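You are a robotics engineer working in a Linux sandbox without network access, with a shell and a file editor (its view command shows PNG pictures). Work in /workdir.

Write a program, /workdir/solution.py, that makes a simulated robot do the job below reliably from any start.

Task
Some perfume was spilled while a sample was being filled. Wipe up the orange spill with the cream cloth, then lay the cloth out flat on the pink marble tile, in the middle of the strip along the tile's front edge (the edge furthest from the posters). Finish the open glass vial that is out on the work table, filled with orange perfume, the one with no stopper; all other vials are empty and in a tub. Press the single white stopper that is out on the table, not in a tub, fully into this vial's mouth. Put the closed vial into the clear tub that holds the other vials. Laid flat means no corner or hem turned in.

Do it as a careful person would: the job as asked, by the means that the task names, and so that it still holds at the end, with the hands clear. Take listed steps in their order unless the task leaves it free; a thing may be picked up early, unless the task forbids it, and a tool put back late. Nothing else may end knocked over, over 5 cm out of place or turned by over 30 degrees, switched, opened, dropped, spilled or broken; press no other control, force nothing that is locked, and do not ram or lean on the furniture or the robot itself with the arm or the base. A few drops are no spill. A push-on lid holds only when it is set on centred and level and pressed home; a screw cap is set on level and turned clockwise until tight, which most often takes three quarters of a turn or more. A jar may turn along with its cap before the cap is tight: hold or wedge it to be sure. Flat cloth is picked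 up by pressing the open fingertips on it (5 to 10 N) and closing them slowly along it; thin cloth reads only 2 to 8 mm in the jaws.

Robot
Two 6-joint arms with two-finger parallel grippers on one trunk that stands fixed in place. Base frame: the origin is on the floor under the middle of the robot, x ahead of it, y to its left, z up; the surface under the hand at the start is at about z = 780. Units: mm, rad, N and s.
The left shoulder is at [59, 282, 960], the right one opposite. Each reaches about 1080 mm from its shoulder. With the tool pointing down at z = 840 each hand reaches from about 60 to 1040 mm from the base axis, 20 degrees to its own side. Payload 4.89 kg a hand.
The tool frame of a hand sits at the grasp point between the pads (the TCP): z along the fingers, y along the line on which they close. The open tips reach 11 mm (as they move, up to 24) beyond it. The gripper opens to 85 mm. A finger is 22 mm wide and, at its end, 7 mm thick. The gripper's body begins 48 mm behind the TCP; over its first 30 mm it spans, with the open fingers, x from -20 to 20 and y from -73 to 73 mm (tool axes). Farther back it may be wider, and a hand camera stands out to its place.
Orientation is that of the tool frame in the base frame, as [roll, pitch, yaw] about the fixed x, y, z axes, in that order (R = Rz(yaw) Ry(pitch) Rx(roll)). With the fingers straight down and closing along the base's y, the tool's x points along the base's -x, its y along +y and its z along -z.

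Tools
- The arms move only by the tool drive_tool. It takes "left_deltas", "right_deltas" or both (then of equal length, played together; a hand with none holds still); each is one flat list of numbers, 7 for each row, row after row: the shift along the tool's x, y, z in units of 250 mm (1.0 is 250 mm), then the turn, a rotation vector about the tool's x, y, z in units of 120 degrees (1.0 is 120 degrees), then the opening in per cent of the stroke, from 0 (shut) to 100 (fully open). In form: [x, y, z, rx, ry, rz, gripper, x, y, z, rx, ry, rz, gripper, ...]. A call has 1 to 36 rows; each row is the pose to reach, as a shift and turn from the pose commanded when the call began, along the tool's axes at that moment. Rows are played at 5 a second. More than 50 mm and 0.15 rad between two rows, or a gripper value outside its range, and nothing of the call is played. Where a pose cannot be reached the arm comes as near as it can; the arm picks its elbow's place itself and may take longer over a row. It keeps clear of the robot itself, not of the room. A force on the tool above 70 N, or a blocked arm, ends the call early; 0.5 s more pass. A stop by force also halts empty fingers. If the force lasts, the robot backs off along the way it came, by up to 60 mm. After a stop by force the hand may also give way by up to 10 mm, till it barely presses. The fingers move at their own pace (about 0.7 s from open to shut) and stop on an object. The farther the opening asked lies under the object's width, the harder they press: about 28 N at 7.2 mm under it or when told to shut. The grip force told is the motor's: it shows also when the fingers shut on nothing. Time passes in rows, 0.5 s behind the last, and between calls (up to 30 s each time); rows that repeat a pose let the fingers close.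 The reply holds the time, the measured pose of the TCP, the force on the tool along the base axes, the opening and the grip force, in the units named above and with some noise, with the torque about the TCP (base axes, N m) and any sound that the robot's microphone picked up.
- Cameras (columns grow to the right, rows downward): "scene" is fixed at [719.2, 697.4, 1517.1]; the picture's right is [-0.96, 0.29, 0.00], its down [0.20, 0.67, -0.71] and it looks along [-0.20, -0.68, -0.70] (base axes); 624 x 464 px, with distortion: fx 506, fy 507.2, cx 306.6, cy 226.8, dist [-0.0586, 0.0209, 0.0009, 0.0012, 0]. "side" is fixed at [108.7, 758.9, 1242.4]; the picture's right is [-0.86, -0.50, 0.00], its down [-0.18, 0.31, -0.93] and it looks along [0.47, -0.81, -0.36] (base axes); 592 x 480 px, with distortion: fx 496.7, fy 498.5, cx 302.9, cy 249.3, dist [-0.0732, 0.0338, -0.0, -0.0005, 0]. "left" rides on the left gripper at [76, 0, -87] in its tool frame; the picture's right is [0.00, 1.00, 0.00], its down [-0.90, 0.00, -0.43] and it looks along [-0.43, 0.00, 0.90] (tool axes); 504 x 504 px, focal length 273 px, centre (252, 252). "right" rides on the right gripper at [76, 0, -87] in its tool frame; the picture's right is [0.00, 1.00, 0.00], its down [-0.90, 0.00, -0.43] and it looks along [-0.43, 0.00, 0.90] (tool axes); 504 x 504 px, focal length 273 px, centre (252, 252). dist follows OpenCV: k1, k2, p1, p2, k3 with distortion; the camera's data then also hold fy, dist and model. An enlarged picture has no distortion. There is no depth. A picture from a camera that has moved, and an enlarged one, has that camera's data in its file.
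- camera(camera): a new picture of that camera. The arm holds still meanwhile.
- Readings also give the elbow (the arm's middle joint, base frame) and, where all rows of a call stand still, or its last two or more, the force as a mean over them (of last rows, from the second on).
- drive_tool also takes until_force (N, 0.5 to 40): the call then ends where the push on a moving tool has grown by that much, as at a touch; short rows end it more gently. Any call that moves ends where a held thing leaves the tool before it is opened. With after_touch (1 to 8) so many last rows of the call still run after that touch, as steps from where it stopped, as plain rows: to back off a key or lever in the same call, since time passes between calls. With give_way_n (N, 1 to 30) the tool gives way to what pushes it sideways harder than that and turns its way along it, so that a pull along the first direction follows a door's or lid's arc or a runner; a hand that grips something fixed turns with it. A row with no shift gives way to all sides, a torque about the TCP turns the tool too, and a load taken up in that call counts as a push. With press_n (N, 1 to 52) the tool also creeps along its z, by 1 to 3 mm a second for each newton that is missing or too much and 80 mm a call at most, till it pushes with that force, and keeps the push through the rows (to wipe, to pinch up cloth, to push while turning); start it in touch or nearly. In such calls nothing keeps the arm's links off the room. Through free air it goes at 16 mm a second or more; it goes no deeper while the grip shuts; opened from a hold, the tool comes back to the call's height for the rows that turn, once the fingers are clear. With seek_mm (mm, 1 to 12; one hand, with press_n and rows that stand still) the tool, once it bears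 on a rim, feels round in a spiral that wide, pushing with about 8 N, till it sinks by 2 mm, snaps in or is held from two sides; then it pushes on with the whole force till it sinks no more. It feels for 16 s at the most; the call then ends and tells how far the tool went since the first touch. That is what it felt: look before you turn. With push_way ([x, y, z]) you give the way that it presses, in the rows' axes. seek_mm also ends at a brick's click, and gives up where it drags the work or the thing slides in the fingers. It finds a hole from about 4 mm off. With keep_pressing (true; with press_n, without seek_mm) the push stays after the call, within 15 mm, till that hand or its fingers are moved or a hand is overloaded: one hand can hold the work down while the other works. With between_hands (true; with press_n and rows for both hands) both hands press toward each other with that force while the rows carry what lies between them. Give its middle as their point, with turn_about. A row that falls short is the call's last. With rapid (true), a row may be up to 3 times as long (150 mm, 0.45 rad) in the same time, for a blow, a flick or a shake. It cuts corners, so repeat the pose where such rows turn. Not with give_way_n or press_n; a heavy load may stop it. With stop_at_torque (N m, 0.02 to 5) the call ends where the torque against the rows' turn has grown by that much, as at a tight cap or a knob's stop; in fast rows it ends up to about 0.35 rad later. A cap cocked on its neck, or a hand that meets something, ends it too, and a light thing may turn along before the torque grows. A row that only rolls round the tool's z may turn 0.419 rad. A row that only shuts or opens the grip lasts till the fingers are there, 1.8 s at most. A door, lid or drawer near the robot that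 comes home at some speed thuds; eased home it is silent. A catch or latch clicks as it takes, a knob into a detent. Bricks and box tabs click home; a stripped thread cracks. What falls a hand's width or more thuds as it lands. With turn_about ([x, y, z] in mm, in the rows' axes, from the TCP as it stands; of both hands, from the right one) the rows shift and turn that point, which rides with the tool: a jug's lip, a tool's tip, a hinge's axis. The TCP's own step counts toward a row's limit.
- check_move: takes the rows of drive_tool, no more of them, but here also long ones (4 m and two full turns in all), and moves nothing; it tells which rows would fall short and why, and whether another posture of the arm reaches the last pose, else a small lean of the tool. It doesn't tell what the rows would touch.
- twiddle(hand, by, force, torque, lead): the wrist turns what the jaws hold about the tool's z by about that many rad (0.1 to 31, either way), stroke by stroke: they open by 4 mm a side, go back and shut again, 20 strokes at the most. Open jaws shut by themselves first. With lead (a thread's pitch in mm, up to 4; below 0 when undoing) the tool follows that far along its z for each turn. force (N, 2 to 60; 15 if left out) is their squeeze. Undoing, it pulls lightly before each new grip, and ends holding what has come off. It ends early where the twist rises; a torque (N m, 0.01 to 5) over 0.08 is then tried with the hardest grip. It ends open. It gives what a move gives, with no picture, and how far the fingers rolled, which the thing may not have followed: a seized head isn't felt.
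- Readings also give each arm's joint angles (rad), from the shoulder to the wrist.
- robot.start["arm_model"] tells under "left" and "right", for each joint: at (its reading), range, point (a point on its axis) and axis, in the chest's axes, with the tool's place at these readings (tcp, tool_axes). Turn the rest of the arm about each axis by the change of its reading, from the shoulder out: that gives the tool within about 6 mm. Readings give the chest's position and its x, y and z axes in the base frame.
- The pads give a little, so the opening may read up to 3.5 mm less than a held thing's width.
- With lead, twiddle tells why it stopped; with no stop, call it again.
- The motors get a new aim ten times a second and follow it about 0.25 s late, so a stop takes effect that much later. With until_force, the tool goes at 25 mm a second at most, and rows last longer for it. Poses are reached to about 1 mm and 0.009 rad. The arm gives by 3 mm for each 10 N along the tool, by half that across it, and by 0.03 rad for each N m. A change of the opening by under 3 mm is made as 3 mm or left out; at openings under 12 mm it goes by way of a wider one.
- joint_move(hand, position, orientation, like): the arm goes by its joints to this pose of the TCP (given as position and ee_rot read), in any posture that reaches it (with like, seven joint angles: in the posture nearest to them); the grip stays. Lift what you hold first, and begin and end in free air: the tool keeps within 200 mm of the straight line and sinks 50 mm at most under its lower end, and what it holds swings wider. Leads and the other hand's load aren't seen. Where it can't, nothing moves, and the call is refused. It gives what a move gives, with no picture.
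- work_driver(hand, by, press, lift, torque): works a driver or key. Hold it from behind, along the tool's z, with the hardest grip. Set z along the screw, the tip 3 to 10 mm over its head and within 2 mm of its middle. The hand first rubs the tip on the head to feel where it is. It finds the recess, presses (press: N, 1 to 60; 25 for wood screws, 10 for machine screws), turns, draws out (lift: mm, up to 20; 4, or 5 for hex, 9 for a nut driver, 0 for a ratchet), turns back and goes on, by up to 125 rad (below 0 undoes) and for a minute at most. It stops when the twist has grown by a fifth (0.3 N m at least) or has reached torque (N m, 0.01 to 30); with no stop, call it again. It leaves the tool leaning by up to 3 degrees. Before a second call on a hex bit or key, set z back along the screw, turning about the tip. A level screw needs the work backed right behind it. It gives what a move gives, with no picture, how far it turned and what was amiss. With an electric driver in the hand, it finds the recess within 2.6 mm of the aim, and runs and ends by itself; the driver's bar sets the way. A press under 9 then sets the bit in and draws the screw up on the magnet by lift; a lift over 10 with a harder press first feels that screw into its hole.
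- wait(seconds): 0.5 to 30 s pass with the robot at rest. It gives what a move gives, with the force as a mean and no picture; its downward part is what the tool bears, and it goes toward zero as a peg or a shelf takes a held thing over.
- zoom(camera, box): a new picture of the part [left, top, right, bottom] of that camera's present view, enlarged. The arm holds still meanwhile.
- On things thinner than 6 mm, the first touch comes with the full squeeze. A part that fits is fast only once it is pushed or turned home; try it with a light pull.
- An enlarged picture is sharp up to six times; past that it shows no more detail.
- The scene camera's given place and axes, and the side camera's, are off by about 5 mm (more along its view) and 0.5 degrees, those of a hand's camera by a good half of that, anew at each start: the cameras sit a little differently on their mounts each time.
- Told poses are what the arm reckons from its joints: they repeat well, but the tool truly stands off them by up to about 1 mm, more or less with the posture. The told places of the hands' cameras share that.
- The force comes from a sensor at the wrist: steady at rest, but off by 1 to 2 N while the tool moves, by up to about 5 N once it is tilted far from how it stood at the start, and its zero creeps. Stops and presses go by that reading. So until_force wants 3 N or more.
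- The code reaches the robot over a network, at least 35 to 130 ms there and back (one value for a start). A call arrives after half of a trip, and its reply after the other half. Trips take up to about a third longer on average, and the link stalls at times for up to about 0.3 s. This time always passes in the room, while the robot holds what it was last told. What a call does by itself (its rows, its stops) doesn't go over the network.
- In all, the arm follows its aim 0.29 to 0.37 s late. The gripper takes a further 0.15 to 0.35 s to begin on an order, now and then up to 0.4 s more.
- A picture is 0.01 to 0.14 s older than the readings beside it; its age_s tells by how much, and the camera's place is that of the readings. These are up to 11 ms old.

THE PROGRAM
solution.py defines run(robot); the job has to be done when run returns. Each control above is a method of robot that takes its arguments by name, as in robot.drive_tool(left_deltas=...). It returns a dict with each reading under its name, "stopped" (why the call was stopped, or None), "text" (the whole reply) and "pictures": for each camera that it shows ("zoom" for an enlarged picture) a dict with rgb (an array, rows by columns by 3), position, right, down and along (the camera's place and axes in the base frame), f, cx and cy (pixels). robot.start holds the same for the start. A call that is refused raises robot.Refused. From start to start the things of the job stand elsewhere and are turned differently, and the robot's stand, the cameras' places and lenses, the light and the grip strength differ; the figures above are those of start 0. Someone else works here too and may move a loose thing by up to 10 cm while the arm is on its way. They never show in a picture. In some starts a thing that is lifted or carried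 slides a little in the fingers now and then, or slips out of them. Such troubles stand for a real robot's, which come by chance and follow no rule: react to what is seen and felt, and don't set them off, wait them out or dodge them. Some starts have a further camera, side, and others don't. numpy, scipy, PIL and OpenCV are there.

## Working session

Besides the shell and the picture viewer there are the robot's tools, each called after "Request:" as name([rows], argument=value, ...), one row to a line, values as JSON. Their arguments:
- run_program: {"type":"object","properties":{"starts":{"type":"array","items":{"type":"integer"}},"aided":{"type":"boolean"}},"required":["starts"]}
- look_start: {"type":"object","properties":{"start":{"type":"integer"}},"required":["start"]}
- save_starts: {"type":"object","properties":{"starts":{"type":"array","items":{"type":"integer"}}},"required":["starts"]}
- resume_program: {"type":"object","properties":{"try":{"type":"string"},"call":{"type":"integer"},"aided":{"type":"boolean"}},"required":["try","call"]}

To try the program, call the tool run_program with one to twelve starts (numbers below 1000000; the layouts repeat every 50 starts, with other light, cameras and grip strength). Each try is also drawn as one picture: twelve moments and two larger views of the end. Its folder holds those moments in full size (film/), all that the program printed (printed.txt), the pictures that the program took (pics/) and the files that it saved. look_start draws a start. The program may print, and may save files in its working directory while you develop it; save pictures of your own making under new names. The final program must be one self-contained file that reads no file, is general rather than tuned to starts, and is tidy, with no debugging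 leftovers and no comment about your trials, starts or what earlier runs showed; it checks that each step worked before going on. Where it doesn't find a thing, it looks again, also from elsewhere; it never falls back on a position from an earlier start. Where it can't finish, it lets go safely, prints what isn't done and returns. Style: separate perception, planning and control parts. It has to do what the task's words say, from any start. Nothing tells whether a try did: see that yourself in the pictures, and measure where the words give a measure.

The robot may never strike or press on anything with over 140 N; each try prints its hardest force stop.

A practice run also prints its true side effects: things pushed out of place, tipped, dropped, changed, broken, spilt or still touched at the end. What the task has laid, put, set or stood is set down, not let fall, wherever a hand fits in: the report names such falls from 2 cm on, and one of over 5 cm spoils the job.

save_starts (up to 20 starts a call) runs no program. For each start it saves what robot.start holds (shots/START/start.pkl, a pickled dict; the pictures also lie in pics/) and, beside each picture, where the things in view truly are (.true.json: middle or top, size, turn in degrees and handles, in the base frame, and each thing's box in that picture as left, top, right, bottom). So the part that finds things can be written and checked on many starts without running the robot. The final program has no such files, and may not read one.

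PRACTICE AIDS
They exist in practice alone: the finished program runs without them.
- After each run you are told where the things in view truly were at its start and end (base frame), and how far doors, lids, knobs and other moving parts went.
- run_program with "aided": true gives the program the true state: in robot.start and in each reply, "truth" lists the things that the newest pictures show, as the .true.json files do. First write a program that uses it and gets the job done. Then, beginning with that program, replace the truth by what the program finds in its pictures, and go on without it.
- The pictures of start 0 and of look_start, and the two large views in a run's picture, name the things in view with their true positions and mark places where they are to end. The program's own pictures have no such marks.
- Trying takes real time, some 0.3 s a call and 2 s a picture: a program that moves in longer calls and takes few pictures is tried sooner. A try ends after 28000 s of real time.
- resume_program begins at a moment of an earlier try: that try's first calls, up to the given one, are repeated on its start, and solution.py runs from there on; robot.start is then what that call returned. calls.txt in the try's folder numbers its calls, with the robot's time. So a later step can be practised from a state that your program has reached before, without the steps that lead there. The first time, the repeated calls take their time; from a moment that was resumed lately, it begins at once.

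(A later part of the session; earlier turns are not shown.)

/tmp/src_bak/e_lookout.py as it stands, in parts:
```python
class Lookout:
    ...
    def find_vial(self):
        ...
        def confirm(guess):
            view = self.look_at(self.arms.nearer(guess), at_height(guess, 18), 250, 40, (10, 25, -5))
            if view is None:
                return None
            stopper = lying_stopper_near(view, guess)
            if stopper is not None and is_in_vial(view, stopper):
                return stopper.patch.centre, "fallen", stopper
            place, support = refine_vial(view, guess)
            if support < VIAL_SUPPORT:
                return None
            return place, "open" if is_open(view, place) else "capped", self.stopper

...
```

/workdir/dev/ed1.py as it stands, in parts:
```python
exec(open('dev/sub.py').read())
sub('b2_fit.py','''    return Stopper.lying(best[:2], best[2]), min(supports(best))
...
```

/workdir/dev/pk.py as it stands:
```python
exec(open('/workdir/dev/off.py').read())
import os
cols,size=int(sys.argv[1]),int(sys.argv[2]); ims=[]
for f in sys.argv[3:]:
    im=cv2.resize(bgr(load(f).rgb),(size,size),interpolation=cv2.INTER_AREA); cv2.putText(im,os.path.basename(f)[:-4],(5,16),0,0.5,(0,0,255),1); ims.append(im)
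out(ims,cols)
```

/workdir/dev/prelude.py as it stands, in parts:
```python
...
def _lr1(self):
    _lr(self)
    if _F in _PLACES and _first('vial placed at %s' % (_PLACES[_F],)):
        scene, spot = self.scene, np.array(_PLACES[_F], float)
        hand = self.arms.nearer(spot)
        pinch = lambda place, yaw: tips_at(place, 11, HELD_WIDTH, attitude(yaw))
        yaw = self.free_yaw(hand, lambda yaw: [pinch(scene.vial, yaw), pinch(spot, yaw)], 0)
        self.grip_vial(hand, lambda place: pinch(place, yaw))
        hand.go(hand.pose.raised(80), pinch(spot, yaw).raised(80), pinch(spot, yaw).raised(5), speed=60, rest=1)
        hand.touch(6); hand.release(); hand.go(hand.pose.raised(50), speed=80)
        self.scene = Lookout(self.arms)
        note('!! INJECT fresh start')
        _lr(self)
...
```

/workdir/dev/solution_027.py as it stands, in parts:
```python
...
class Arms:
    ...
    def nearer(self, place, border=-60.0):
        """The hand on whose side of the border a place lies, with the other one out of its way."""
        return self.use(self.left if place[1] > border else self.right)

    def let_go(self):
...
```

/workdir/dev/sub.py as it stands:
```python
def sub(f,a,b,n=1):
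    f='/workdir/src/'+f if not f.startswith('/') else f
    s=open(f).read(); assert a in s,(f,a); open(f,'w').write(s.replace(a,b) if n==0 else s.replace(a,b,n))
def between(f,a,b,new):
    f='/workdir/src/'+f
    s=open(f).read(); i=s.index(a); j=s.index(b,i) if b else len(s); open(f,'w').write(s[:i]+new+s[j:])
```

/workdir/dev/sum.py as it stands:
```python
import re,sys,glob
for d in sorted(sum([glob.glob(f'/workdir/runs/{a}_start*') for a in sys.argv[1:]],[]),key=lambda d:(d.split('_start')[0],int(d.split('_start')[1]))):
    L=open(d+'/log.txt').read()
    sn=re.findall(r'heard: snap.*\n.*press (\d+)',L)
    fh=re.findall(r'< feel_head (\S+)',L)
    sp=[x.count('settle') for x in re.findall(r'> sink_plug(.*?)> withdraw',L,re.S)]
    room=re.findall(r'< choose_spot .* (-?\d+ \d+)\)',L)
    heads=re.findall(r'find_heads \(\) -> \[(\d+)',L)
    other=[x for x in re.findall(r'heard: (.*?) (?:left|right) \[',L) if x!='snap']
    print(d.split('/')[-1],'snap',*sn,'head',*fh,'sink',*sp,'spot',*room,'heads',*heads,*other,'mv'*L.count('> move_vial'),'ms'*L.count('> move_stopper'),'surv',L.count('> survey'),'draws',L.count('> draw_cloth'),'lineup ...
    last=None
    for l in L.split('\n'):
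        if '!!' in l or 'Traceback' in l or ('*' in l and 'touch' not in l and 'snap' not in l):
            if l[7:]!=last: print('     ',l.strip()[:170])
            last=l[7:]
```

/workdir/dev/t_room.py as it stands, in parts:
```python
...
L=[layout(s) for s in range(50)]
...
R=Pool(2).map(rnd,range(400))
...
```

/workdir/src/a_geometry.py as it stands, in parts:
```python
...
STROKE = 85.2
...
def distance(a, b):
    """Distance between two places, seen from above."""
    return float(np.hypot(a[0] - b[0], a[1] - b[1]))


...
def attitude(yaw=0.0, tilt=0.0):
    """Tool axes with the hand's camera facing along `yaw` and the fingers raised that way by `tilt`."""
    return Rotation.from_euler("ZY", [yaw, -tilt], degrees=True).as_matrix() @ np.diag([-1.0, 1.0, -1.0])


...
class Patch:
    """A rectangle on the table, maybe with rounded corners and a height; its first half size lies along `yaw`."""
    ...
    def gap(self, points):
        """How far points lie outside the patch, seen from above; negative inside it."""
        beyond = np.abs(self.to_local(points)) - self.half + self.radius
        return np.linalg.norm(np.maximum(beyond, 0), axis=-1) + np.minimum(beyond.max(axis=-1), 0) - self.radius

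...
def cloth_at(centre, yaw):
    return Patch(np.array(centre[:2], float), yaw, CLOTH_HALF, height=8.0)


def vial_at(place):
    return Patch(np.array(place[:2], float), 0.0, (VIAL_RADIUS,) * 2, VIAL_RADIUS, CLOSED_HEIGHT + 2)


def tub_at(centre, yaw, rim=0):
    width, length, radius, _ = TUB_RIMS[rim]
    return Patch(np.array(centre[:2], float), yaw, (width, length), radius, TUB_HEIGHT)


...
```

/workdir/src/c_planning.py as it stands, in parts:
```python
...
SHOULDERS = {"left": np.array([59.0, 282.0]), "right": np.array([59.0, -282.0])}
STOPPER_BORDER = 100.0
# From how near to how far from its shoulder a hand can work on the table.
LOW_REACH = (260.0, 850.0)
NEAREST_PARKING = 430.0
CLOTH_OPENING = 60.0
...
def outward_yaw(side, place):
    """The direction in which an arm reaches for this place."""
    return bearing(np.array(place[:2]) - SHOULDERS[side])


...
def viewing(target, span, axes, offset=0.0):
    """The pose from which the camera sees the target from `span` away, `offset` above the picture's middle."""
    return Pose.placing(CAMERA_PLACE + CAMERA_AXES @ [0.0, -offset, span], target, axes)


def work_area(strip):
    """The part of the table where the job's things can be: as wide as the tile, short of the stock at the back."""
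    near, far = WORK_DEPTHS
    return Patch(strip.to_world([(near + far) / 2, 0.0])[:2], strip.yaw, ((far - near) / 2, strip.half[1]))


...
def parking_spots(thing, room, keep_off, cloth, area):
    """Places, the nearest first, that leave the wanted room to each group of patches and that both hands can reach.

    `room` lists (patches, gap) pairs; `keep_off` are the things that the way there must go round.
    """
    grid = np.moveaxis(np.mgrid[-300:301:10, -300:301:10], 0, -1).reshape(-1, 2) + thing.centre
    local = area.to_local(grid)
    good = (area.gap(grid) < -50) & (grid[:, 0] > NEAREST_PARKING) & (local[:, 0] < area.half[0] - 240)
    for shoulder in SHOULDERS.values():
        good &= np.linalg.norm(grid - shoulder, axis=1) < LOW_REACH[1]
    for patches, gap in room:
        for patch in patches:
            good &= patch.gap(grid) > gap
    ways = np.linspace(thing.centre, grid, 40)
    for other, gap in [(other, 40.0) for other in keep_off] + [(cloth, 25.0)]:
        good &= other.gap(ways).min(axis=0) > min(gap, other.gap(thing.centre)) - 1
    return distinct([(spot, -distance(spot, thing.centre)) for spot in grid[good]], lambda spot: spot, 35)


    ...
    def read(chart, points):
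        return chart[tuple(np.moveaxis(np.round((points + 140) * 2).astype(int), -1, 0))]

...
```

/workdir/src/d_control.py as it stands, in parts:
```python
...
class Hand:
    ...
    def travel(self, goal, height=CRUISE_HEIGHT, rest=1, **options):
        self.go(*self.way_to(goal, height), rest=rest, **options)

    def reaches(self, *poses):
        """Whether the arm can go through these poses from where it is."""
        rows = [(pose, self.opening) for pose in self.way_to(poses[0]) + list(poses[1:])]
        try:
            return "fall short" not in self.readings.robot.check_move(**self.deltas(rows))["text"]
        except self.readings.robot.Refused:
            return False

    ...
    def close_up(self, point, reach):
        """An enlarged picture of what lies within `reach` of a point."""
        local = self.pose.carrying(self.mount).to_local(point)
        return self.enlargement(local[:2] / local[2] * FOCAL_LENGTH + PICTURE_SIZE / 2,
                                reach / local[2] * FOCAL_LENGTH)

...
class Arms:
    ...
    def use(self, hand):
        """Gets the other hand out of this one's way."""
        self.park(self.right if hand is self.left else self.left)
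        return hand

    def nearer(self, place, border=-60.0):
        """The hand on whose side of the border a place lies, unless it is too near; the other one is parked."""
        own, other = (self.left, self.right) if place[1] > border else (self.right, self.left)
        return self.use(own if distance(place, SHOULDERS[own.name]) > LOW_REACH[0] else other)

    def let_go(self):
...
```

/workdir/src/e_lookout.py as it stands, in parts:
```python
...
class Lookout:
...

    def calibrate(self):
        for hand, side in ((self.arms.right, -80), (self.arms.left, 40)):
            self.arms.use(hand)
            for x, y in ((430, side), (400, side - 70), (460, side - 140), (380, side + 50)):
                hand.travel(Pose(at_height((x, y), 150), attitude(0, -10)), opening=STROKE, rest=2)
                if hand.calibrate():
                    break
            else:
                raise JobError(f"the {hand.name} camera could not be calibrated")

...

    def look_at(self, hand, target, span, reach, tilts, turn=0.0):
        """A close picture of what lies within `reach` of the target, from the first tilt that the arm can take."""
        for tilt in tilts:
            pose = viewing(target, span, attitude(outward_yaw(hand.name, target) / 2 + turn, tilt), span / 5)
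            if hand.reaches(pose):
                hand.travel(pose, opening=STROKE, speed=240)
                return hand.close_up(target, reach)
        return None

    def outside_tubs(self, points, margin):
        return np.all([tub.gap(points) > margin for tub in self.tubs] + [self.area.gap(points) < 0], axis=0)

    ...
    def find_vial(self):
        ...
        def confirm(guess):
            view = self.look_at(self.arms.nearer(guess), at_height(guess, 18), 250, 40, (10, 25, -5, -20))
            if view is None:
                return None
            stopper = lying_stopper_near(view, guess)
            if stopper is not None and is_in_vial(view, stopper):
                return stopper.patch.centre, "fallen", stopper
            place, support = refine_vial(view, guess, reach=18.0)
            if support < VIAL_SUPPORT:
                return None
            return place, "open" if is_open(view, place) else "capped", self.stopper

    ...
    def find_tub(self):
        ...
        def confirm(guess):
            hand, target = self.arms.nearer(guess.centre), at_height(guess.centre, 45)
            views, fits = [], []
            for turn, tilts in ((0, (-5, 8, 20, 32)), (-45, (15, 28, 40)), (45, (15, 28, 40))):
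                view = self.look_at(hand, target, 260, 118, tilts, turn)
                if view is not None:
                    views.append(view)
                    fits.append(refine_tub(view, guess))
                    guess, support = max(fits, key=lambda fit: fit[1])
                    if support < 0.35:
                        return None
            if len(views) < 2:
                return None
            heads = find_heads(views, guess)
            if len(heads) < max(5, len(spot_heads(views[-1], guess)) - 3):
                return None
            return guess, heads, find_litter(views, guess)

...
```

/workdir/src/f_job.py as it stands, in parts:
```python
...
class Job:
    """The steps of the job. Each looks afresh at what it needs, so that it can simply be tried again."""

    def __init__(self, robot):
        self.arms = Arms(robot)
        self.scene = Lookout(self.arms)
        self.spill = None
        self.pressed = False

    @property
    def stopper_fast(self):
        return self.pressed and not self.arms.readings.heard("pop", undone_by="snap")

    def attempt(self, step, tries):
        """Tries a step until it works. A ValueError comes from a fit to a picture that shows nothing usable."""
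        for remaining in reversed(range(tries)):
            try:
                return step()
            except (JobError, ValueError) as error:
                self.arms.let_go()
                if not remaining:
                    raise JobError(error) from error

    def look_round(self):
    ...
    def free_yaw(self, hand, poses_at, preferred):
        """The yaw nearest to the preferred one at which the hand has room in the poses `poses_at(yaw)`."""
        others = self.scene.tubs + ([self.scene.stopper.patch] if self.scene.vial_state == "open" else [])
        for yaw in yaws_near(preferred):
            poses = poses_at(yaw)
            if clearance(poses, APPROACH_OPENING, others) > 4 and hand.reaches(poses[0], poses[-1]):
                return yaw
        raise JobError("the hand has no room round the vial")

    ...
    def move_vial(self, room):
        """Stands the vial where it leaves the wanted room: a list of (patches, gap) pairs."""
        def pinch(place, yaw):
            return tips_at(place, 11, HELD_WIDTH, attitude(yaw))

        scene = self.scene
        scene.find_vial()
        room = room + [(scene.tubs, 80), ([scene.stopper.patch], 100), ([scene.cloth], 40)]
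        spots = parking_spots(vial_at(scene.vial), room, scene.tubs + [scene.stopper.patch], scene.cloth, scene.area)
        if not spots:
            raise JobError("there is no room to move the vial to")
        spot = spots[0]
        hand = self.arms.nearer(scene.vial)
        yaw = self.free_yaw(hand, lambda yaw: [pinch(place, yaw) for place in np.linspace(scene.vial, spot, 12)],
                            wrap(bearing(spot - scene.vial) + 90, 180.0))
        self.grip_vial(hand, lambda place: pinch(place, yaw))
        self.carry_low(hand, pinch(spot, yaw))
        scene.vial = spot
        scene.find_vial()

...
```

```bash
cd /workdir && head -8 runs/034_start0/printed.txt; grep -n "refine_vial" runs/033_start85/log.txt | head -14; sed -n '/^def orangeness/,/^def is_open/p' src/b2_fit.py; python3 dev/pk.py 3 420 runs/033_start85/v047.pkl runs/033_start85/v054.pkl runs/033_start85/v070.pkl runs/033_start85/v029.pkl runs/033_start85/v036.pkl runs/033_start85/v037.pkl
```

```text
left
250     0    0    0    3    3    3    3    3    3    3    3    3    3    0    0
300     0    1    2    3    3    3    3    3    3    3    3    3    3    3    3
350     3    3    3    3    3    3    3    3    3    3    3    3    3    3    3
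400     3    3    3    3    3    3    3    3    3    3    3    3    3    3    3
450     3    3    3    3    3    3    3    3    3    3    3    3    3    3    3
500     3    3    3    3    3    3    3    3    3    3    3    3    3    3    3
550     0    3    3    3    3    3    3    3    3    3    3    3    3    3    3
11:  48.4     refine_vial (V13) -> ([337.22 104.95] 0.40)
19:  64.0     refine_vial (V15) -> ([337.08 105.33] 0.45)
32: 129.1     refine_vial (V28) -> ([295.11 323.32] 0.34)
56: 187.8     refine_vial (V38) -> ([293.22 321.98] 0.42)
63: 191.3     refine_vial (V39) -> ([293.53 321.84] 0.38)
69: 194.5     refine_vial (V40) -> ([293.34 322.  ] 0.39)
87: 221.8     refine_vial (V43) -> ([290.46 319.87] 0.42)
88: 221.8     refine_vial (V44) -> ([290.84 320.3 ] 0.47)
94: 223.5     refine_vial (V45) -> ([290.17 320.09] 0.42)
95: 223.5     refine_vial (V46) -> ([290.37 320.45] 0.47)
105: 249.2     refine_vial (V47) -> ([289.83 319.26] 0.20)
113: 287.7     refine_vial (V54) -> ([290.27 319.99] 0.20)
122: 325.7     refine_vial (V61) -> ([290.55 319.81] 0.18)
132: 365.9     refine_vial (V68) -> ([289.65 319.51] 0.19)
def orangeness(rgb):
    """High for the perfume, about zero for grey, white and pink."""
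    red, green, blue = np.moveaxis(rgb, -1, 0)
    return 255 * np.minimum(green - blue, 1.5 * (red - green)) / (red + 30)


def perfume_strokes(view, place):
    foot = at_height(place, 0.0)
    low, high = PERFUME_LEVELS
    return [side_strokes(view, foot, UP, (low + 1, high - 3), (PERFUME_RADIUS,) * 2, 3),
            end_strokes(view, foot + low * UP, -UP, PERFUME_RADIUS, 3)]


def rim_strokes(place):
    return [ring_strokes(at_height(place, VIAL_HEIGHT), radius, 8) for radius in RIM_RADII]


def refine_vial(view, guess, reach=0.0):
    """The place of the standing vial, open or closed, fitted to a close picture, and the support for it.

    It is sought at the guess and, if that is rough, as far as `reach` from it.
    """
    def score(trial):
        top = max(glass.support(*rim_strokes(trial)),
                  glass.support(ring_strokes(at_height(trial, CLOSED_HEIGHT), HEAD_RADIUS, 10)))
        return 0.75 * perfume.signed_support(*perfume_strokes(view, trial)) + 0.25 * top

    place, orange = np.array(guess[:2], float), orangeness(view.rgb)
    for blur, span, step in ((1.6, reach, 3.0), (0.6, 3.0, 1.0), (0.2, 1.6, 0.4)):
        perfume = Edges(view, at_height(place, 10), blur, orange)
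        glass = Edges(view, at_height(place, VIAL_HEIGHT), blur)
        starts = [place + shift for shift in product(np.arange(-span, span + 0.1, step), repeat=2)]
        place = max((climb(score, start, [blur] * 2) for start in sorted(starts, key=score)[-3:]), key=score)
    return place, score(place)


def is_open(view, place):
```

View /workdir/view/m.jpg

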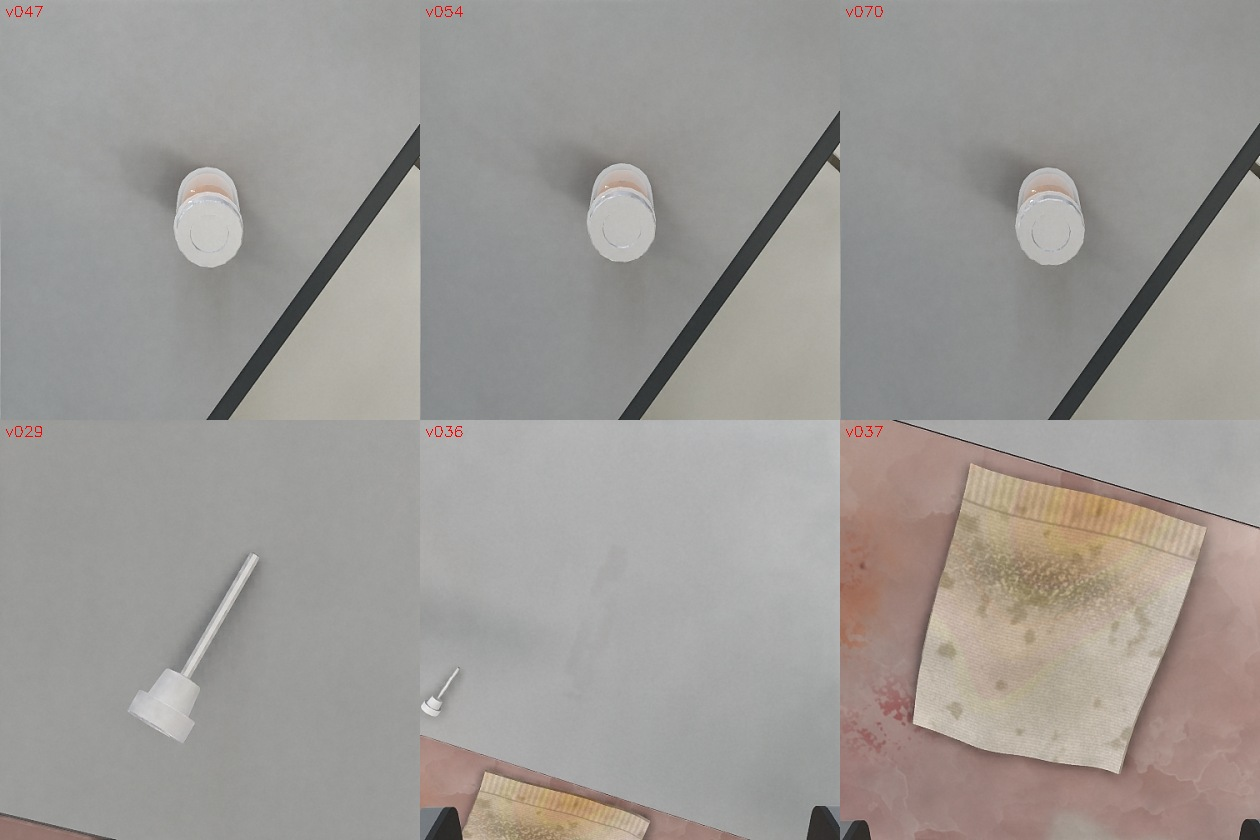

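```bash
cd /workdir && python3 - <<'E'
exec(open('dev/sub.py').read())
sub('e_lookout.py','(10, 25, -5, -20))','(10, 25, -5))')
between('e_lookout.py','    def look_at(','    def outside_tubs','''    def look_at(self, hand, target, span, reach, tilts, turns=(0, 55, -55)):
        """A close picture of what lies within `reach` of the target, from the first stance that the arm can take."""
        for turn, tilt in product(turns, tilts):
            pose = viewing(target, span, attitude(outward_yaw(hand.name, target) / 2 + turn, tilt), span / 5)
            if hand.reaches(pose):
                hand.travel(pose, opening=STROKE, speed=240)
                return hand.close_up(target, reach)
        return None

''')
sub('e_lookout.py','260, 118, tilts, turn)','260, 118, tilts, [turn])')
sub('c_planning.py','(260.0, 850.0)','(260.0, 785.0)')
E
python3 dev/t_room.py
```

```text
[(1, 'moved 41'), (6, 'moved 76'), (10, 'moved 103'), (13, 'moved 106'), (14, 'moved 130'), (15, 'moved 100'), (19, 'moved 95'), (22, 'moved 90'), (23, 'moved 139'), (24, 'moved 90'), (25, 'moved 91'), (27, 'moved 122'), (31, 'moved 28'), (32, 'moved 150'), (36, 'moved 135'), (39, 'moved 102'), (47, 'moved 120'), (48, 'moved 71'), (49, 'moved 50')]
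134 moved of 400
```

```bash
cd /workdir && python3 - <<'E'
exec(open('dev/sub.py').read())
sub('e_lookout.py','''    def calibrate(self):
''','''    @property
    def lying(self):
        """The stopper, for as long as it lies on the table."""
        return [self.stopper.patch] if self.vial_state == "open" else []

    def calibrate(self):
''')
sub('f_job.py','''        others = self.scene.tubs + ([self.scene.stopper.patch] if self.scene.vial_state == "open" else [])
''','''        others = self.scene.tubs + self.scene.lying
''')
sub('f_job.py','([scene.stopper.patch], 100), ([scene.cloth], 40)]','(scene.lying, 100), ([scene.cloth], 40)]')
sub('f_job.py','scene.tubs + [scene.stopper.patch], scene.cloth','scene.tubs + scene.lying, scene.cloth')
E
cat >> dev/t_room.py <<'E'
def relay(k):
    s,e,v,c,_=R[k]; tub=L[s][2]
    if distance(v,(59,400))<885 and distance(v,(59,400))>260: return None
    strip=Patch(e,0.0,(70,300)); tubs=[tub,tub_at(e+[170,-224],105)]; cloth=cloth_at(e,-90.)
    if cloth.gap(v)<20: return None
    sp=parking_spots(vial_at(v),[([vial_at(v)],40),(tubs,80),([cloth],40)],tubs,cloth,work_area(strip))
    return s,e,v,sp[:1]
for k in range(len(R)):
    r=relay(k)
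    if r: print(r)
E
python3 dev/t_room.py; bash dev/make.sh dev/prelude.py dev/log.py
```

```text
[(1, 'moved 41'), (6, 'moved 76'), (10, 'moved 103'), (13, 'moved 106'), (14, 'moved 130'), (15, 'moved 100'), (19, 'moved 95'), (22, 'moved 90'), (23, 'moved 139'), (24, 'moved 90'), (25, 'moved 91'), (27, 'moved 122'), (31, 'moved 28'), (32, 'moved 150'), (36, 'moved 135'), (39, 'moved 102'), (47, 'moved 120'), (48, 'moved 71'), (49, 'moved 50')]
134 moved of 400
(46, array([730.,   0.]), array([ 796.58, -107.56]), [array([ 736.58, -107.56])])
(6, array([680.,   0.]), array([ 781.91, -123.03]), [array([ 731.91, -113.03])])
(0, array([630.,  50.]), array([282.22, 300.93]), [array([432.22, 290.93])])
(49, array([730.,   0.]), array([ 810.79, -123.28]), [array([ 740.79, -103.28])])
(16, array([680.,   0.]), array([ 788.4 , -117.25]), [array([ 738.4 , -107.25])])
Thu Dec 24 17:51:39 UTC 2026
```

Request:
run_program(starts=[85,104,314,337,1311,1054])

```text
start 85: the program ran to its end; ended at 569 s after 408 calls; force stops 0; side effects: none; picture: runs/035_start85/film.png
truly, at the start (base frame, mm): cleaning cloth middle [754.0, 65.0, 784.0], its own corners [[701.0, 141.0, 785.0], [673.0, 24.0, 783.0], [806.0, -10.0, 784.0], [833.0, 104.0, 786.0]], 98% lying open; pink tile front edge top [630.0, 50.0, 780.0], turned -90.0 degrees; glass vial middle [337.0, 105.0, 798.0], turned 126.0 degrees; vial tub top [742.0, 260.0, 782.0], turned 37.0 degrees; vial stopper middle [697.0, 304.0, 804.0], turned 81.0 degrees; vial stopper middle [730.0, 328.0, 804.0], turned 44.0 degrees; vial stopper middle [688.0, 273.0, 804.0], turned -168.0 degrees; vial stopper middle [723.0, 300.0, 804.0], turned 118.0 degrees; glass vial middle [697.0, 304.0, 800.0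], turned 81.0 degrees; vial stopper middle [717.0, 282.0, 804.0], turned -131.0 degrees; glass vial middle [730.0, 328.0, 800.0], turned 44.0 degrees; vial stopper middle [743.0, 301.0, 804.0], turned 155.0 degrees; vial stopper middle [744.0, -171.0, 794.0], turned -130.0 degrees; vial stopper middle [744.0, -166.0, 789.0], turned -145.0 degrees; vial stopper middle [510.0, -49.0, 783.0], turned 54.0 degrees; vial stopper middle [745.0, -164.0, 785.0], turned -127.0 degrees
truly, at the end (base frame, mm): cleaning cloth middle [627.0, 50.0, 782.0], its own corners [[556.0, 112.0, 785.0], [559.0, -10.0, 783.0], [696.0, -11.0, 784.0], [694.0, 109.0, 787.0]], 100% lying open; pink tile front edge top [630.0, 50.0, 780.0], turned -90.0 degrees; glass vial middle [289.0, 319.0, 798.0], turned 126.0 degrees; vial tub top [742.0, 260.0, 782.0], turned 37.0 degrees; vial stopper middle [289.0, 319.0, 804.0], turned 152.0 degrees
Not done: close the vial (the vial with the perfume was not found).
Not done: put the vial into the tub (the vial is not closed).

start 104: the program ran to its end; ended at 487 s after 314 calls; force stops 0; side effects: none; picture: runs/035_start104/film.png
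truly, at the start (base frame, mm): cleaning cloth middle [754.0, 65.0, 784.0], its own corners [[701.0, 141.0, 785.0], [673.0, 24.0, 783.0], [806.0, -10.0, 784.0], [833.0, 104.0, 786.0]], 98% lying open; pink tile front edge top [630.0, 50.0, 780.0], turned -90.0 degrees; glass vial middle [332.0, 69.0, 798.0], turned -36.0 degrees; vial tub top [754.0, 270.0, 782.0], turned -110.0 degrees; vial stopper middle [699.0, 304.0, 804.0], turned 166.0 degrees; vial stopper middle [722.0, 321.0, 804.0], turned 92.0 degrees; vial stopper middle [684.0, 259.0, 804.0], turned 129.0 degrees; vial stopper middle [712.0, 278.0, 804.0], turned 55.0 degrees; glass vial middle [699.0, 304.0, 800.0], turned 166.0 degrees; vial stopper middle [747.0, 310.0, 804.0], turned 18.0 degrees; glass vial middle [722.0, 321.0, 800.0], turned 92.0 degrees; vial stopper middle [744.0, 279.0, 804.0], turned -19.0 degrees; glass vial middle [684.0, 259.0, 800.0], turned 129.0 degrees; glass vial middle [712.0, 278.0, 800.0], turned 55.0 degrees; vial stopper middle [765.0, 304.0, 804.0], turned -56.0 degrees; vial stopper middle [510.0, -49.0, 783.0], turned 54.0 degrees
truly, at the end (base frame, mm): cleaning cloth middle [627.0, 50.0, 782.0], its own corners [[556.0, 112.0, 785.0], [558.0, -10.0, 783.0], [696.0, -11.0, 784.0], [693.0, 109.0, 787.0]], 100% lying open; pink tile front edge top [630.0, 50.0, 780.0], turned -90.0 degrees; glass vial middle [698.0, 269.0, 800.0], turned 14.0 degrees; vial tub top [754.0, 270.0, 782.0], turned -110.0 degrees

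start 314: the program ran to its end; ended at 425 s after 274 calls; force stops 0; side effects: none; picture: runs/035_start314/film.png
truly, at the start (base frame, mm): cleaning cloth middle [854.0, -35.0, 784.0], its own corners [[801.0, 41.0, 785.0], [773.0, -76.0, 783.0], [906.0, -110.0, 784.0], [933.0, 4.0, 786.0]], 98% lying open; pink tile front edge top [730.0, -50.0, 780.0], turned -90.0 degrees; glass vial middle [755.0, 2.0, 798.0], turned 147.0 degrees; vial tub top [807.0, 139.0, 782.0], turned -88.0 degrees; vial stopper middle [610.0, -149.0, 783.0], turned 54.0 degrees; vial stopper middle [844.0, -271.0, 794.0], turned -130.0 degrees; vial stopper middle [845.0, -264.0, 785.0], turned -127.0 degrees; vial stopper middle [844.0, -266.0, 789.0], turned -145.0 degrees; vial stopper middle [845.0, -275.0, 788.0], turned -4.0 degrees; vial stopper middle [850.0, -262.0, 788.0], turned -173.0 degrees; vial stopper middle [865.0, -289.0, 798.0], turned -152.0 degrees; vial stopper middle [856.0, -306.0, 788.0], turned -111.0 degrees; vial stopper middle [863.0, -262.0, 788.0], turned -118.0 degrees; vial stopper middle [855.0, -281.0, 787.0], turned -123.0 degrees; vial stopper middle [855.0, -254.0, 794.0], turned -103.0 degrees; vial stopper middle [852.0, -270.0, 791.0], turned -58.0 degrees
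truly, at the end (base frame, mm): cleaning cloth middle [727.0, -51.0, 782.0], its own corners [[656.0, 13.0, 785.0], [658.0, -110.0, 783.0], [795.0, -112.0, 784.0], [794.0, 8.0, 787.0]], 100% lying open; pink tile front edge top [730.0, -50.0, 780.0], turned -90.0 degrees; glass vial middle [756.0, 115.0, 800.0], turned -124.0 degrees; vial tub top [807.0, 139.0, 782.0], turned -88.0 degrees

start 337: the program ran to its end; ended at 414 s after 271 calls; force stops 0; side effects: none; picture: runs/035_start337/film.png
truly, at the start (base frame, mm): cleaning cloth middle [854.0, 15.0, 784.0], its own corners [[801.0, 91.0, 785.0], [773.0, -26.0, 783.0], [906.0, -60.0, 784.0], [933.0, 54.0, 786.0]], 98% lying open; pink tile front edge top [730.0, 0.0, 780.0], turned -90.0 degrees; glass vial middle [404.0, 136.0, 798.0], turned 91.0 degrees; vial tub top [977.0, 223.0, 782.0], turned 162.0 degrees; vial stopper middle [610.0, -99.0, 783.0], turned 54.0 degrees; vial stopper middle [844.0, -221.0, 794.0], turned -130.0 degrees; vial stopper middle [845.0, -214.0, 785.0], turned -127.0 degrees; vial stopper middle [929.0, 173.0, 804.0], turned 169.0 degrees; vial stopper middle [844.0, -216.0, 789.0], turned -145.0 degrees; vial stopper middle [850.0, -212.0, 788.0], turned -173.0 degrees; vial stopper middle [943.0, 243.0, 804.0], turned 179.0 degrees; vial stopper middle [845.0, -225.0, 788.0], turned -4.0 degrees; vial stopper middle [943.0, 199.0, 804.0], turned -80.0 degrees; vial stopper middle [863.0, -212.0, 788.0], turned -118.0 degrees
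truly, at the end (base frame, mm): cleaning cloth middle [727.0, -1.0, 782.0], its own corners [[656.0, 62.0, 785.0], [659.0, -61.0, 783.0], [796.0, -62.0, 784.0], [794.0, 59.0, 787.0]], 100% lying open; pink tile front edge top [730.0, 0.0, 780.0], turned -90.0 degrees; glass vial middle [973.0, 280.0, 800.0], turned 76.0 degrees; vial tub top [977.0, 223.0, 782.0], turned 162.0 degrees

start 1311: the program ran to its end; ended at 424 s after 280 calls; force stops 0; side effects: none; picture: runs/035_start1311/film.png
truly, at the start (base frame, mm): cleaning cloth middle [854.0, -35.0, 784.0], its own corners [[801.0, 41.0, 785.0], [773.0, -76.0, 783.0], [906.0, -110.0, 784.0], [933.0, 4.0, 786.0]], 98% lying open; pink tile front edge top [730.0, -50.0, 780.0], turned -90.0 degrees; glass vial middle [659.0, 225.0, 798.0], turned -21.0 degrees; vial tub top [785.0, 180.0, 782.0], turned 80.0 degrees; vial stopper middle [729.0, 221.0, 804.0], turned 87.0 degrees; vial stopper middle [757.0, 210.0, 804.0], turned -162.0 degrees; glass vial middle [729.0, 221.0, 800.0], turned 87.0 degrees; vial stopper middle [744.0, 196.0, 804.0], turned 161.0 degrees; vial stopper middle [722.0, 180.0, 804.0], turned 124.0 degrees; vial stopper middle [766.0, 193.0, 804.0], turned -51.0 degrees; vial stopper middle [752.0, 178.0, 804.0], turned -88.0 degrees; vial stopper middle [610.0, -149.0, 783.0], turned 54.0 degrees; glass vial middle [757.0, 210.0, 800.0], turned -162.0 degrees; vial stopper middle [800.0, 216.0, 804.0], turned 97.0 degrees; glass vial middle [744.0, 196.0, 800.0], turned 161.0 degrees; vial stopper middle [786.0, 195.0, 804.0], turned 60.0 degrees
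truly, at the end (base frame, mm): cleaning cloth middle [727.0, -50.0, 782.0], its own corners [[656.0, 13.0, 785.0], [659.0, -110.0, 783.0], [796.0, -111.0, 784.0], [793.0, 9.0, 787.0]], 100% lying open; pink tile front edge top [730.0, -50.0, 780.0], turned -90.0 degrees; glass vial middle [841.0, 191.0, 800.0], turned 62.0 degrees; vial tub top [785.0, 180.0, 782.0], turned 80.0 degrees

start 1054: the program ran to its end; ended at 865 s after 512 calls; force stops 0; side effects: none; picture: runs/035_start1054/film.png
truly, at the start (base frame, mm): cleaning cloth middle [754.0, 65.0, 784.0], its own corners [[701.0, 141.0, 785.0], [673.0, 24.0, 783.0], [806.0, -10.0, 784.0], [833.0, 104.0, 786.0]], 98% lying open; pink tile front edge top [630.0, 50.0, 780.0], turned -90.0 degrees; glass vial middle [332.0, 69.0, 798.0], turned -36.0 degrees; vial tub top [754.0, 270.0, 782.0], turned -110.0 degrees; vial stopper middle [699.0, 304.0, 804.0], turned 166.0 degrees; vial stopper middle [722.0, 321.0, 804.0], turned 92.0 degrees; vial stopper middle [747.0, 310.0, 804.0], turned 18.0 degrees; vial stopper middle [712.0, 278.0, 804.0], turned 55.0 degrees; vial stopper middle [510.0, -49.0, 783.0], turned 54.0 degrees; vial stopper middle [684.0, 259.0, 804.0], turned 129.0 degrees; vial stopper middle [744.0, 279.0, 804.0], turned -19.0 degrees; vial stopper middle [765.0, 304.0, 804.0], turned -56.0 degrees; glass vial middle [722.0, 321.0, 800.0], turned 92.0 degrees; vial stopper middle [744.0, -171.0, 794.0], turned -130.0 degrees; vial stopper middle [765.0, 273.0, 804.0], turned -167.0 degrees; vial stopper middle [745.0, -164.0, 785.0], turned -127.0 degrees
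truly, at the end (base frame, mm): cleaning cloth middle [630.0, 50.0, 782.0], its own corners [[559.0, 113.0, 785.0], [561.0, -10.0, 783.0], [698.0, -12.0, 784.0], [696.0, 109.0, 787.0]], 100% lying open; pink tile front edge top [630.0, 50.0, 780.0], turned -90.0 degrees; glass vial middle [290.0, 319.0, 798.0], turned -36.0 degrees; vial tub top [754.0, 270.0, 782.0], turned -110.0 degrees; vial stopper middle [290.0, 319.0, 804.0], turned 152.0 degrees
Not done: close the vial (the vial with the perfume was not found).
Not done: put the vial into the tub (the vial is not closed).
```

```bash
cd /workdir && python3 dev/sum.py 035 | cut -c1-200; for s in 85 1054; do sed -n '/fresh start/,$p' runs/035_start$s/log.txt | grep -v "refine_tub\|refine_lying\|trace_\|merge_\|settle" | sed -n '/> close_vial/,$p' | head -44 | cut -c1-150; done
```

```text
035_start85 snap head sink 1 spot heads mv  surv 9 draws 2 lineups 1 ['104.88']
      59.7 !! INJECT vial placed at (290, 320)
      84.9 !! INJECT fresh start
      188.6 !! free_yaw the hand has no room round the vial
      373.1 !! close_vial the vial with the perfume was not found
      421.0 !! free_yaw the hand has no room round the vial
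      555.9 !! close_vial the vial with the perfume was not found
      555.9 !! stow_vial the vial is not closed
035_start104 snap 18 head 0.96 sink 1 spot 35 0 heads 18 18   surv 5 draws 2 lineups 1 ['71.77']
      61.9 !! INJECT vial placed at (285, 225)
      83.5 !! INJECT fresh start
      410.3 !! stow_vial the vial with the perfume was not found
035_start314 snap 18 head 0.76 sink 1 spot 55 0 55 0 heads 18 18 mv  surv 2 draws 2 lineups 1 ['49.04']
      62.1 !! INJECT vial placed at (835, -150)
      83.9 !! INJECT fresh start
      308.3 !! free_yaw the hand has no room round the vial
035_start337 snap 18 head 0.76 sink 1 spot -55 8 -55 8 heads 18 18 mv  surv 2 draws 2 lineups 1 ['48.00']
      58.1 !! INJECT vial placed at (835, -150)
      86.9 !! INJECT fresh start
      296.4 !! free_yaw the hand has no room round the vial
035_start1054 snap head sink 1 spot heads   surv 17 draws 2 lineups 1 ['177.81']
      59.5 !! INJECT vial placed at (290, 320)
      77.9 !! look_round the robot refused a move: row 1 steps farther than a row can; nothing moved
      411.3 !! close_vial the vial with the perfume was not found
      616.7 !! free_yaw the hand has no room round the vial
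      736.3 !! close_vial the vial with the perfume was not found
      856.5 !! stow_vial the vial is not closed
035_start1311 snap 18 head 0.26 sink 1 spot 45 0 45 0 heads 18 18 mv  surv 2 draws 2 lineups 2 ['50.67']
      57.3 !! INJECT vial placed at (835, -150)
      84.9 !! INJECT fresh start
      307.8 !! free_yaw the hand has no room round the vial
 185.0 > close_vial
 188.6     refine_vial (V38) -> ([292.22 321.39] 0.36)
 188.6     is_open (V38) -> False
 188.6 > free_yaw
 188.6 !! free_yaw the hand has no room round the vial
 188.6 > close_vial
 191.8     refine_vial (V39) -> ([292.19 321.54] 0.38)
 191.8     is_open (V39) -> True
 191.8 > set_stopper
 191.8 > stances_for_stopper
 191.8 > shift_vial
 191.8 > move_vial
 195.2     refine_vial (V40) -> ([292.19 321.2 ] 0.37)
 195.2     is_open (V40) -> True
 195.2 > free_yaw
 195.2 !! free_yaw the hand has no room round the vial
 195.2 > close_vial
 198.4     refine_vial (V41) -> ([292.31 321.3 ] 0.38)
 198.4     is_open (V41) -> True
 198.4 > set_stopper
 198.4 > stances_for_stopper
 198.4 < stances_for_stopper (([3] T([183.06 233.28 936.43])))
 198.4 > take_stopper
 203.6 > can_take
 203.6 < can_take True
 203.6 > grip_stopper
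 213.6     * stopped in row 6 (right hand): touch  right [533.1 -56.2 805. ] [-3.9 -0.8  3.1] w 27.70
 216.7     grasp stopper 10.90 12.60 T([533.3 -56.3 805.4])
 216.7 < grip_stopper S([-7.48 -0.06 18.59],[0.64 0.   0.77])
 216.7 < take_stopper S([-7.48 -0.06 18.59],[0.64 0.   0.77])
 218.0 > line_up
 227.5 > measure_over_vial
 227.5     refine_vial (V44) -> ([289.12 319.45] 0.43)
 227.5     refine_vial (V45) -> ([289.8  319.35] 0.47)
 227.5 < measure_over_vial S([-8.11 -0.23 19.18],[0.65 0.04 0.76])
 229.3 > measure_over_vial
 229.3     refine_vial (V46) -> ([289.09 319.3 ] 0.42)
 229.3     refine_vial (V47) -> ([289.75 319.4 ] 0.47)
 229.3 < measure_over_vial S([-8.22  0.17 19.44],[0.66 0.02 0.75])
 229.3 < line_up S([-8.22  0.17 19.44],[0.66 0.02 0.75])
 229.3 > sink_plug
 236.5 > withdraw
 247.8     refine_vial (V48) -> ([289.4  319.53] 0.23)
 247.8 > survey
```

```bash
cd /workdir && python3 - <<'E'
exec(open('dev/sub.py').read())
sub('e_lookout.py','(10, 25, -5))','(10, 25, -38))')
sub('d_control.py','''        """The hand on whose side of the border a place lies, unless it is too near; the other one is parked."""
        own, other = (self.left, self.right) if place[1] > border else (self.right, self.left)
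        return self.use(own if distance(place, SHOULDERS[own.name]) > LOW_REACH[0] else other)
''','''        """The hand on whose side of the border a place lies, with the other one out of its way."""
        return self.use(self.left if place[1] > border else self.right)
''')
sub('c_planning.py','# From how near to how far from its shoulder a hand can work on the table.\nLOW_REACH = (260.0, 785.0)\n','LOW_REACH = 785.0\n')
sub('c_planning.py','LOW_REACH[1]','LOW_REACH')
sub('/workdir/dev/prelude.py','hand = self.arms.nearer(spot)','hand = self.arms.use(self.arms.right) if _F == 1 else self.arms.nearer(spot)')
E
bash dev/make.sh dev/prelude.py dev/log.py
```

```text
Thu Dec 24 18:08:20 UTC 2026
```

Request:
run_program(starts=[85,104,495,1043])

```text
start 85: the program ran to its end; ended at 379 s after 319 calls; force stops 0; side effects: none; picture: runs/036_start85/film.png
truly, at the start (base frame, mm): cleaning cloth middle [754.0, 65.0, 784.0], its own corners [[701.0, 141.0, 785.0], [673.0, 24.0, 783.0], [806.0, -10.0, 784.0], [833.0, 104.0, 786.0]], 98% lying open; pink tile front edge top [630.0, 50.0, 780.0], turned -90.0 degrees; glass vial middle [337.0, 105.0, 798.0], turned 126.0 degrees; vial tub top [742.0, 260.0, 782.0], turned 37.0 degrees; vial stopper middle [697.0, 304.0, 804.0], turned 81.0 degrees; vial stopper middle [730.0, 328.0, 804.0], turned 44.0 degrees; vial stopper middle [688.0, 273.0, 804.0], turned -168.0 degrees; vial stopper middle [723.0, 300.0, 804.0], turned 118.0 degrees; glass vial middle [697.0, 304.0, 800.0], turned 81.0 degrees; vial stopper middle [717.0, 282.0, 804.0], turned -131.0 degrees; glass vial middle [730.0, 328.0, 800.0], turned 44.0 degrees; vial stopper middle [743.0, 301.0, 804.0], turned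 155.0 degrees; vial stopper middle [744.0, -171.0, 794.0], turned -130.0 degrees; vial stopper middle [744.0, -166.0, 789.0], turned -145.0 degrees; vial stopper middle [510.0, -49.0, 783.0], turned 54.0 degrees; vial stopper middle [745.0, -164.0, 785.0], turned -127.0 degrees
truly, at the end (base frame, mm): cleaning cloth middle [628.0, 49.0, 782.0], its own corners [[556.0, 111.0, 785.0], [560.0, -11.0, 783.0], [698.0, -11.0, 784.0], [694.0, 110.0, 787.0]], 100% lying open; pink tile front edge top [630.0, 50.0, 780.0], turned -90.0 degrees; glass vial middle [790.0, 231.0, 800.0], turned 116.0 degrees; vial tub top [742.0, 260.0, 782.0], turned 37.0 degrees

start 104: the program ran to its end; ended at 360 s after 246 calls; force stops 0; side effects: none; picture: runs/036_start104/film.png
truly, at the start (base frame, mm): cleaning cloth middle [754.0, 65.0, 784.0], its own corners [[701.0, 141.0, 785.0], [673.0, 24.0, 783.0], [806.0, -10.0, 784.0], [833.0, 104.0, 786.0]], 98% lying open; pink tile front edge top [630.0, 50.0, 780.0], turned -90.0 degrees; glass vial middle [332.0, 69.0, 798.0], turned -36.0 degrees; vial tub top [754.0, 270.0, 782.0], turned -110.0 degrees; vial stopper middle [699.0, 304.0, 804.0], turned 166.0 degrees; vial stopper middle [722.0, 321.0, 804.0], turned 92.0 degrees; vial stopper middle [684.0, 259.0, 804.0], turned 129.0 degrees; vial stopper middle [712.0, 278.0, 804.0], turned 55.0 degrees; glass vial middle [699.0, 304.0, 800.0], turned 166.0 degrees; vial stopper middle [747.0, 310.0, 804.0], turned 18.0 degrees; glass vial middle [722.0, 321.0, 800.0], turned 92.0 degrees; vial stopper middle [744.0, 279.0, 804.0], turned -19.0 degrees; glass vial middle [684.0, 259.0, 800.0], turned 129.0 degrees; glass vial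 middle [712.0, 278.0, 800.0], turned 55.0 degrees; vial stopper middle [765.0, 304.0, 804.0], turned -56.0 degrees; vial stopper middle [510.0, -49.0, 783.0], turned 54.0 degrees
truly, at the end (base frame, mm): cleaning cloth middle [627.0, 50.0, 782.0], its own corners [[555.0, 113.0, 785.0], [559.0, -10.0, 783.0], [696.0, -10.0, 784.0], [692.0, 110.0, 787.0]], 100% lying open; pink tile front edge top [630.0, 50.0, 780.0], turned -90.0 degrees; glass vial middle [698.0, 268.0, 800.0], turned 13.0 degrees; vial tub top [754.0, 270.0, 782.0], turned -110.0 degrees

start 495: the program ran to its end; ended at 356 s after 226 calls; force stops 0; side effects: none; picture: runs/036_start495/film.png
truly, at the start (base frame, mm): cleaning cloth middle [754.0, -35.0, 784.0], its own corners [[701.0, 41.0, 785.0], [673.0, -76.0, 783.0], [806.0, -110.0, 784.0], [833.0, 4.0, 786.0]], 98% lying open; pink tile front edge top [630.0, -50.0, 780.0], turned -90.0 degrees; glass vial middle [407.0, 151.0, 798.0], turned -173.0 degrees; vial tub top [641.0, 164.0, 782.0], turned 7.0 degrees; vial stopper middle [601.0, 203.0, 804.0], turned 162.0 degrees; vial stopper middle [604.0, 181.0, 804.0], turned -87.0 degrees; vial stopper middle [624.0, 224.0, 804.0], turned 51.0 degrees; vial stopper middle [605.0, 158.0, 804.0], turned 61.0 degrees; vial stopper middle [630.0, 196.0, 804.0], turned -161.0 degrees; vial stopper middle [645.0, 208.0, 804.0], turned 88.0 degrees; vial stopper middle [633.0, 173.0, 804.0], turned -50.0 degrees; vial stopper middle [608.0, 139.0, 804.0], turned 135.0 degrees; glass vial middle [604.0, 181.0, 800.0], turned -87.0 degrees; vial stopper middle [649.0, 185.0, 804.0], turned -124.0 degrees; glass vial middle [624.0, 224.0, 800.0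], turned 51.0 degrees; vial stopper middle [665.0, 229.0, 804.0], turned 14.0 degrees
truly, at the end (base frame, mm): cleaning cloth middle [628.0, -49.0, 782.0], its own corners [[556.0, 13.0, 785.0], [560.0, -109.0, 783.0], [697.0, -110.0, 784.0], [694.0, 10.0, 787.0]], 100% lying open; pink tile front edge top [630.0, -50.0, 780.0], turned -90.0 degrees; glass vial middle [668.0, 114.0, 800.0], turned -167.0 degrees; vial tub top [641.0, 164.0, 782.0], turned 7.0 degrees

start 1043: the program ran to its end; ended at 291 s after 196 calls; force stops 0; side effects: none; picture: runs/036_start1043/film.png
truly, at the start (base frame, mm): cleaning cloth middle [754.0, 15.0, 784.0], its own corners [[701.0, 91.0, 785.0], [673.0, -26.0, 783.0], [806.0, -60.0, 784.0], [833.0, 54.0, 786.0]], 98% lying open; pink tile front edge top [630.0, 0.0, 780.0], turned -90.0 degrees; glass vial middle [299.0, 116.0, 798.0], turned 158.0 degrees; vial tub top [690.0, 188.0, 782.0], turned -69.0 degrees; vial stopper middle [510.0, -99.0, 783.0], turned 54.0 degrees; vial stopper middle [626.0, 178.0, 804.0], turned -153.0 degrees; vial stopper middle [632.0, 205.0, 804.0], turned 133.0 degrees; vial stopper middle [653.0, 166.0, 804.0], turned 96.0 degrees; vial stopper middle [658.0, 214.0, 804.0], turned 59.0 degrees; vial stopper middle [644.0, 133.0, 804.0], turned 170.0 degrees; glass vial middle [626.0, 178.0, 800.0], turned -153.0 degrees; vial stopper middle [676.0, 188.0, 804.0], turned 22.0 degrees; glass vial middle [632.0, 205.0, 800.0], turned 133.0 degrees; vial stopper middle [676.0, 221.0, 804.0], turned -15.0 degrees; glass vial middle [653.0, 166.0, 800.0], turned 96.0 degrees; vial stopper middle [697.0, 197.0, 804.0], turned -126.0 degrees
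truly, at the end (base frame, mm): cleaning cloth middle [628.0, 0.0, 782.0], its own corners [[558.0, 63.0, 784.0], [560.0, -60.0, 783.0], [697.0, -61.0, 784.0], [695.0, 59.0, 787.0]], 100% lying open; pink tile front edge top [630.0, 0.0, 780.0], turned -90.0 degrees; glass vial middle [648.0, 150.0, 800.0], turned -89.0 degrees; vial tub top [690.0, 188.0, 782.0], turned -69.0 degrees
```

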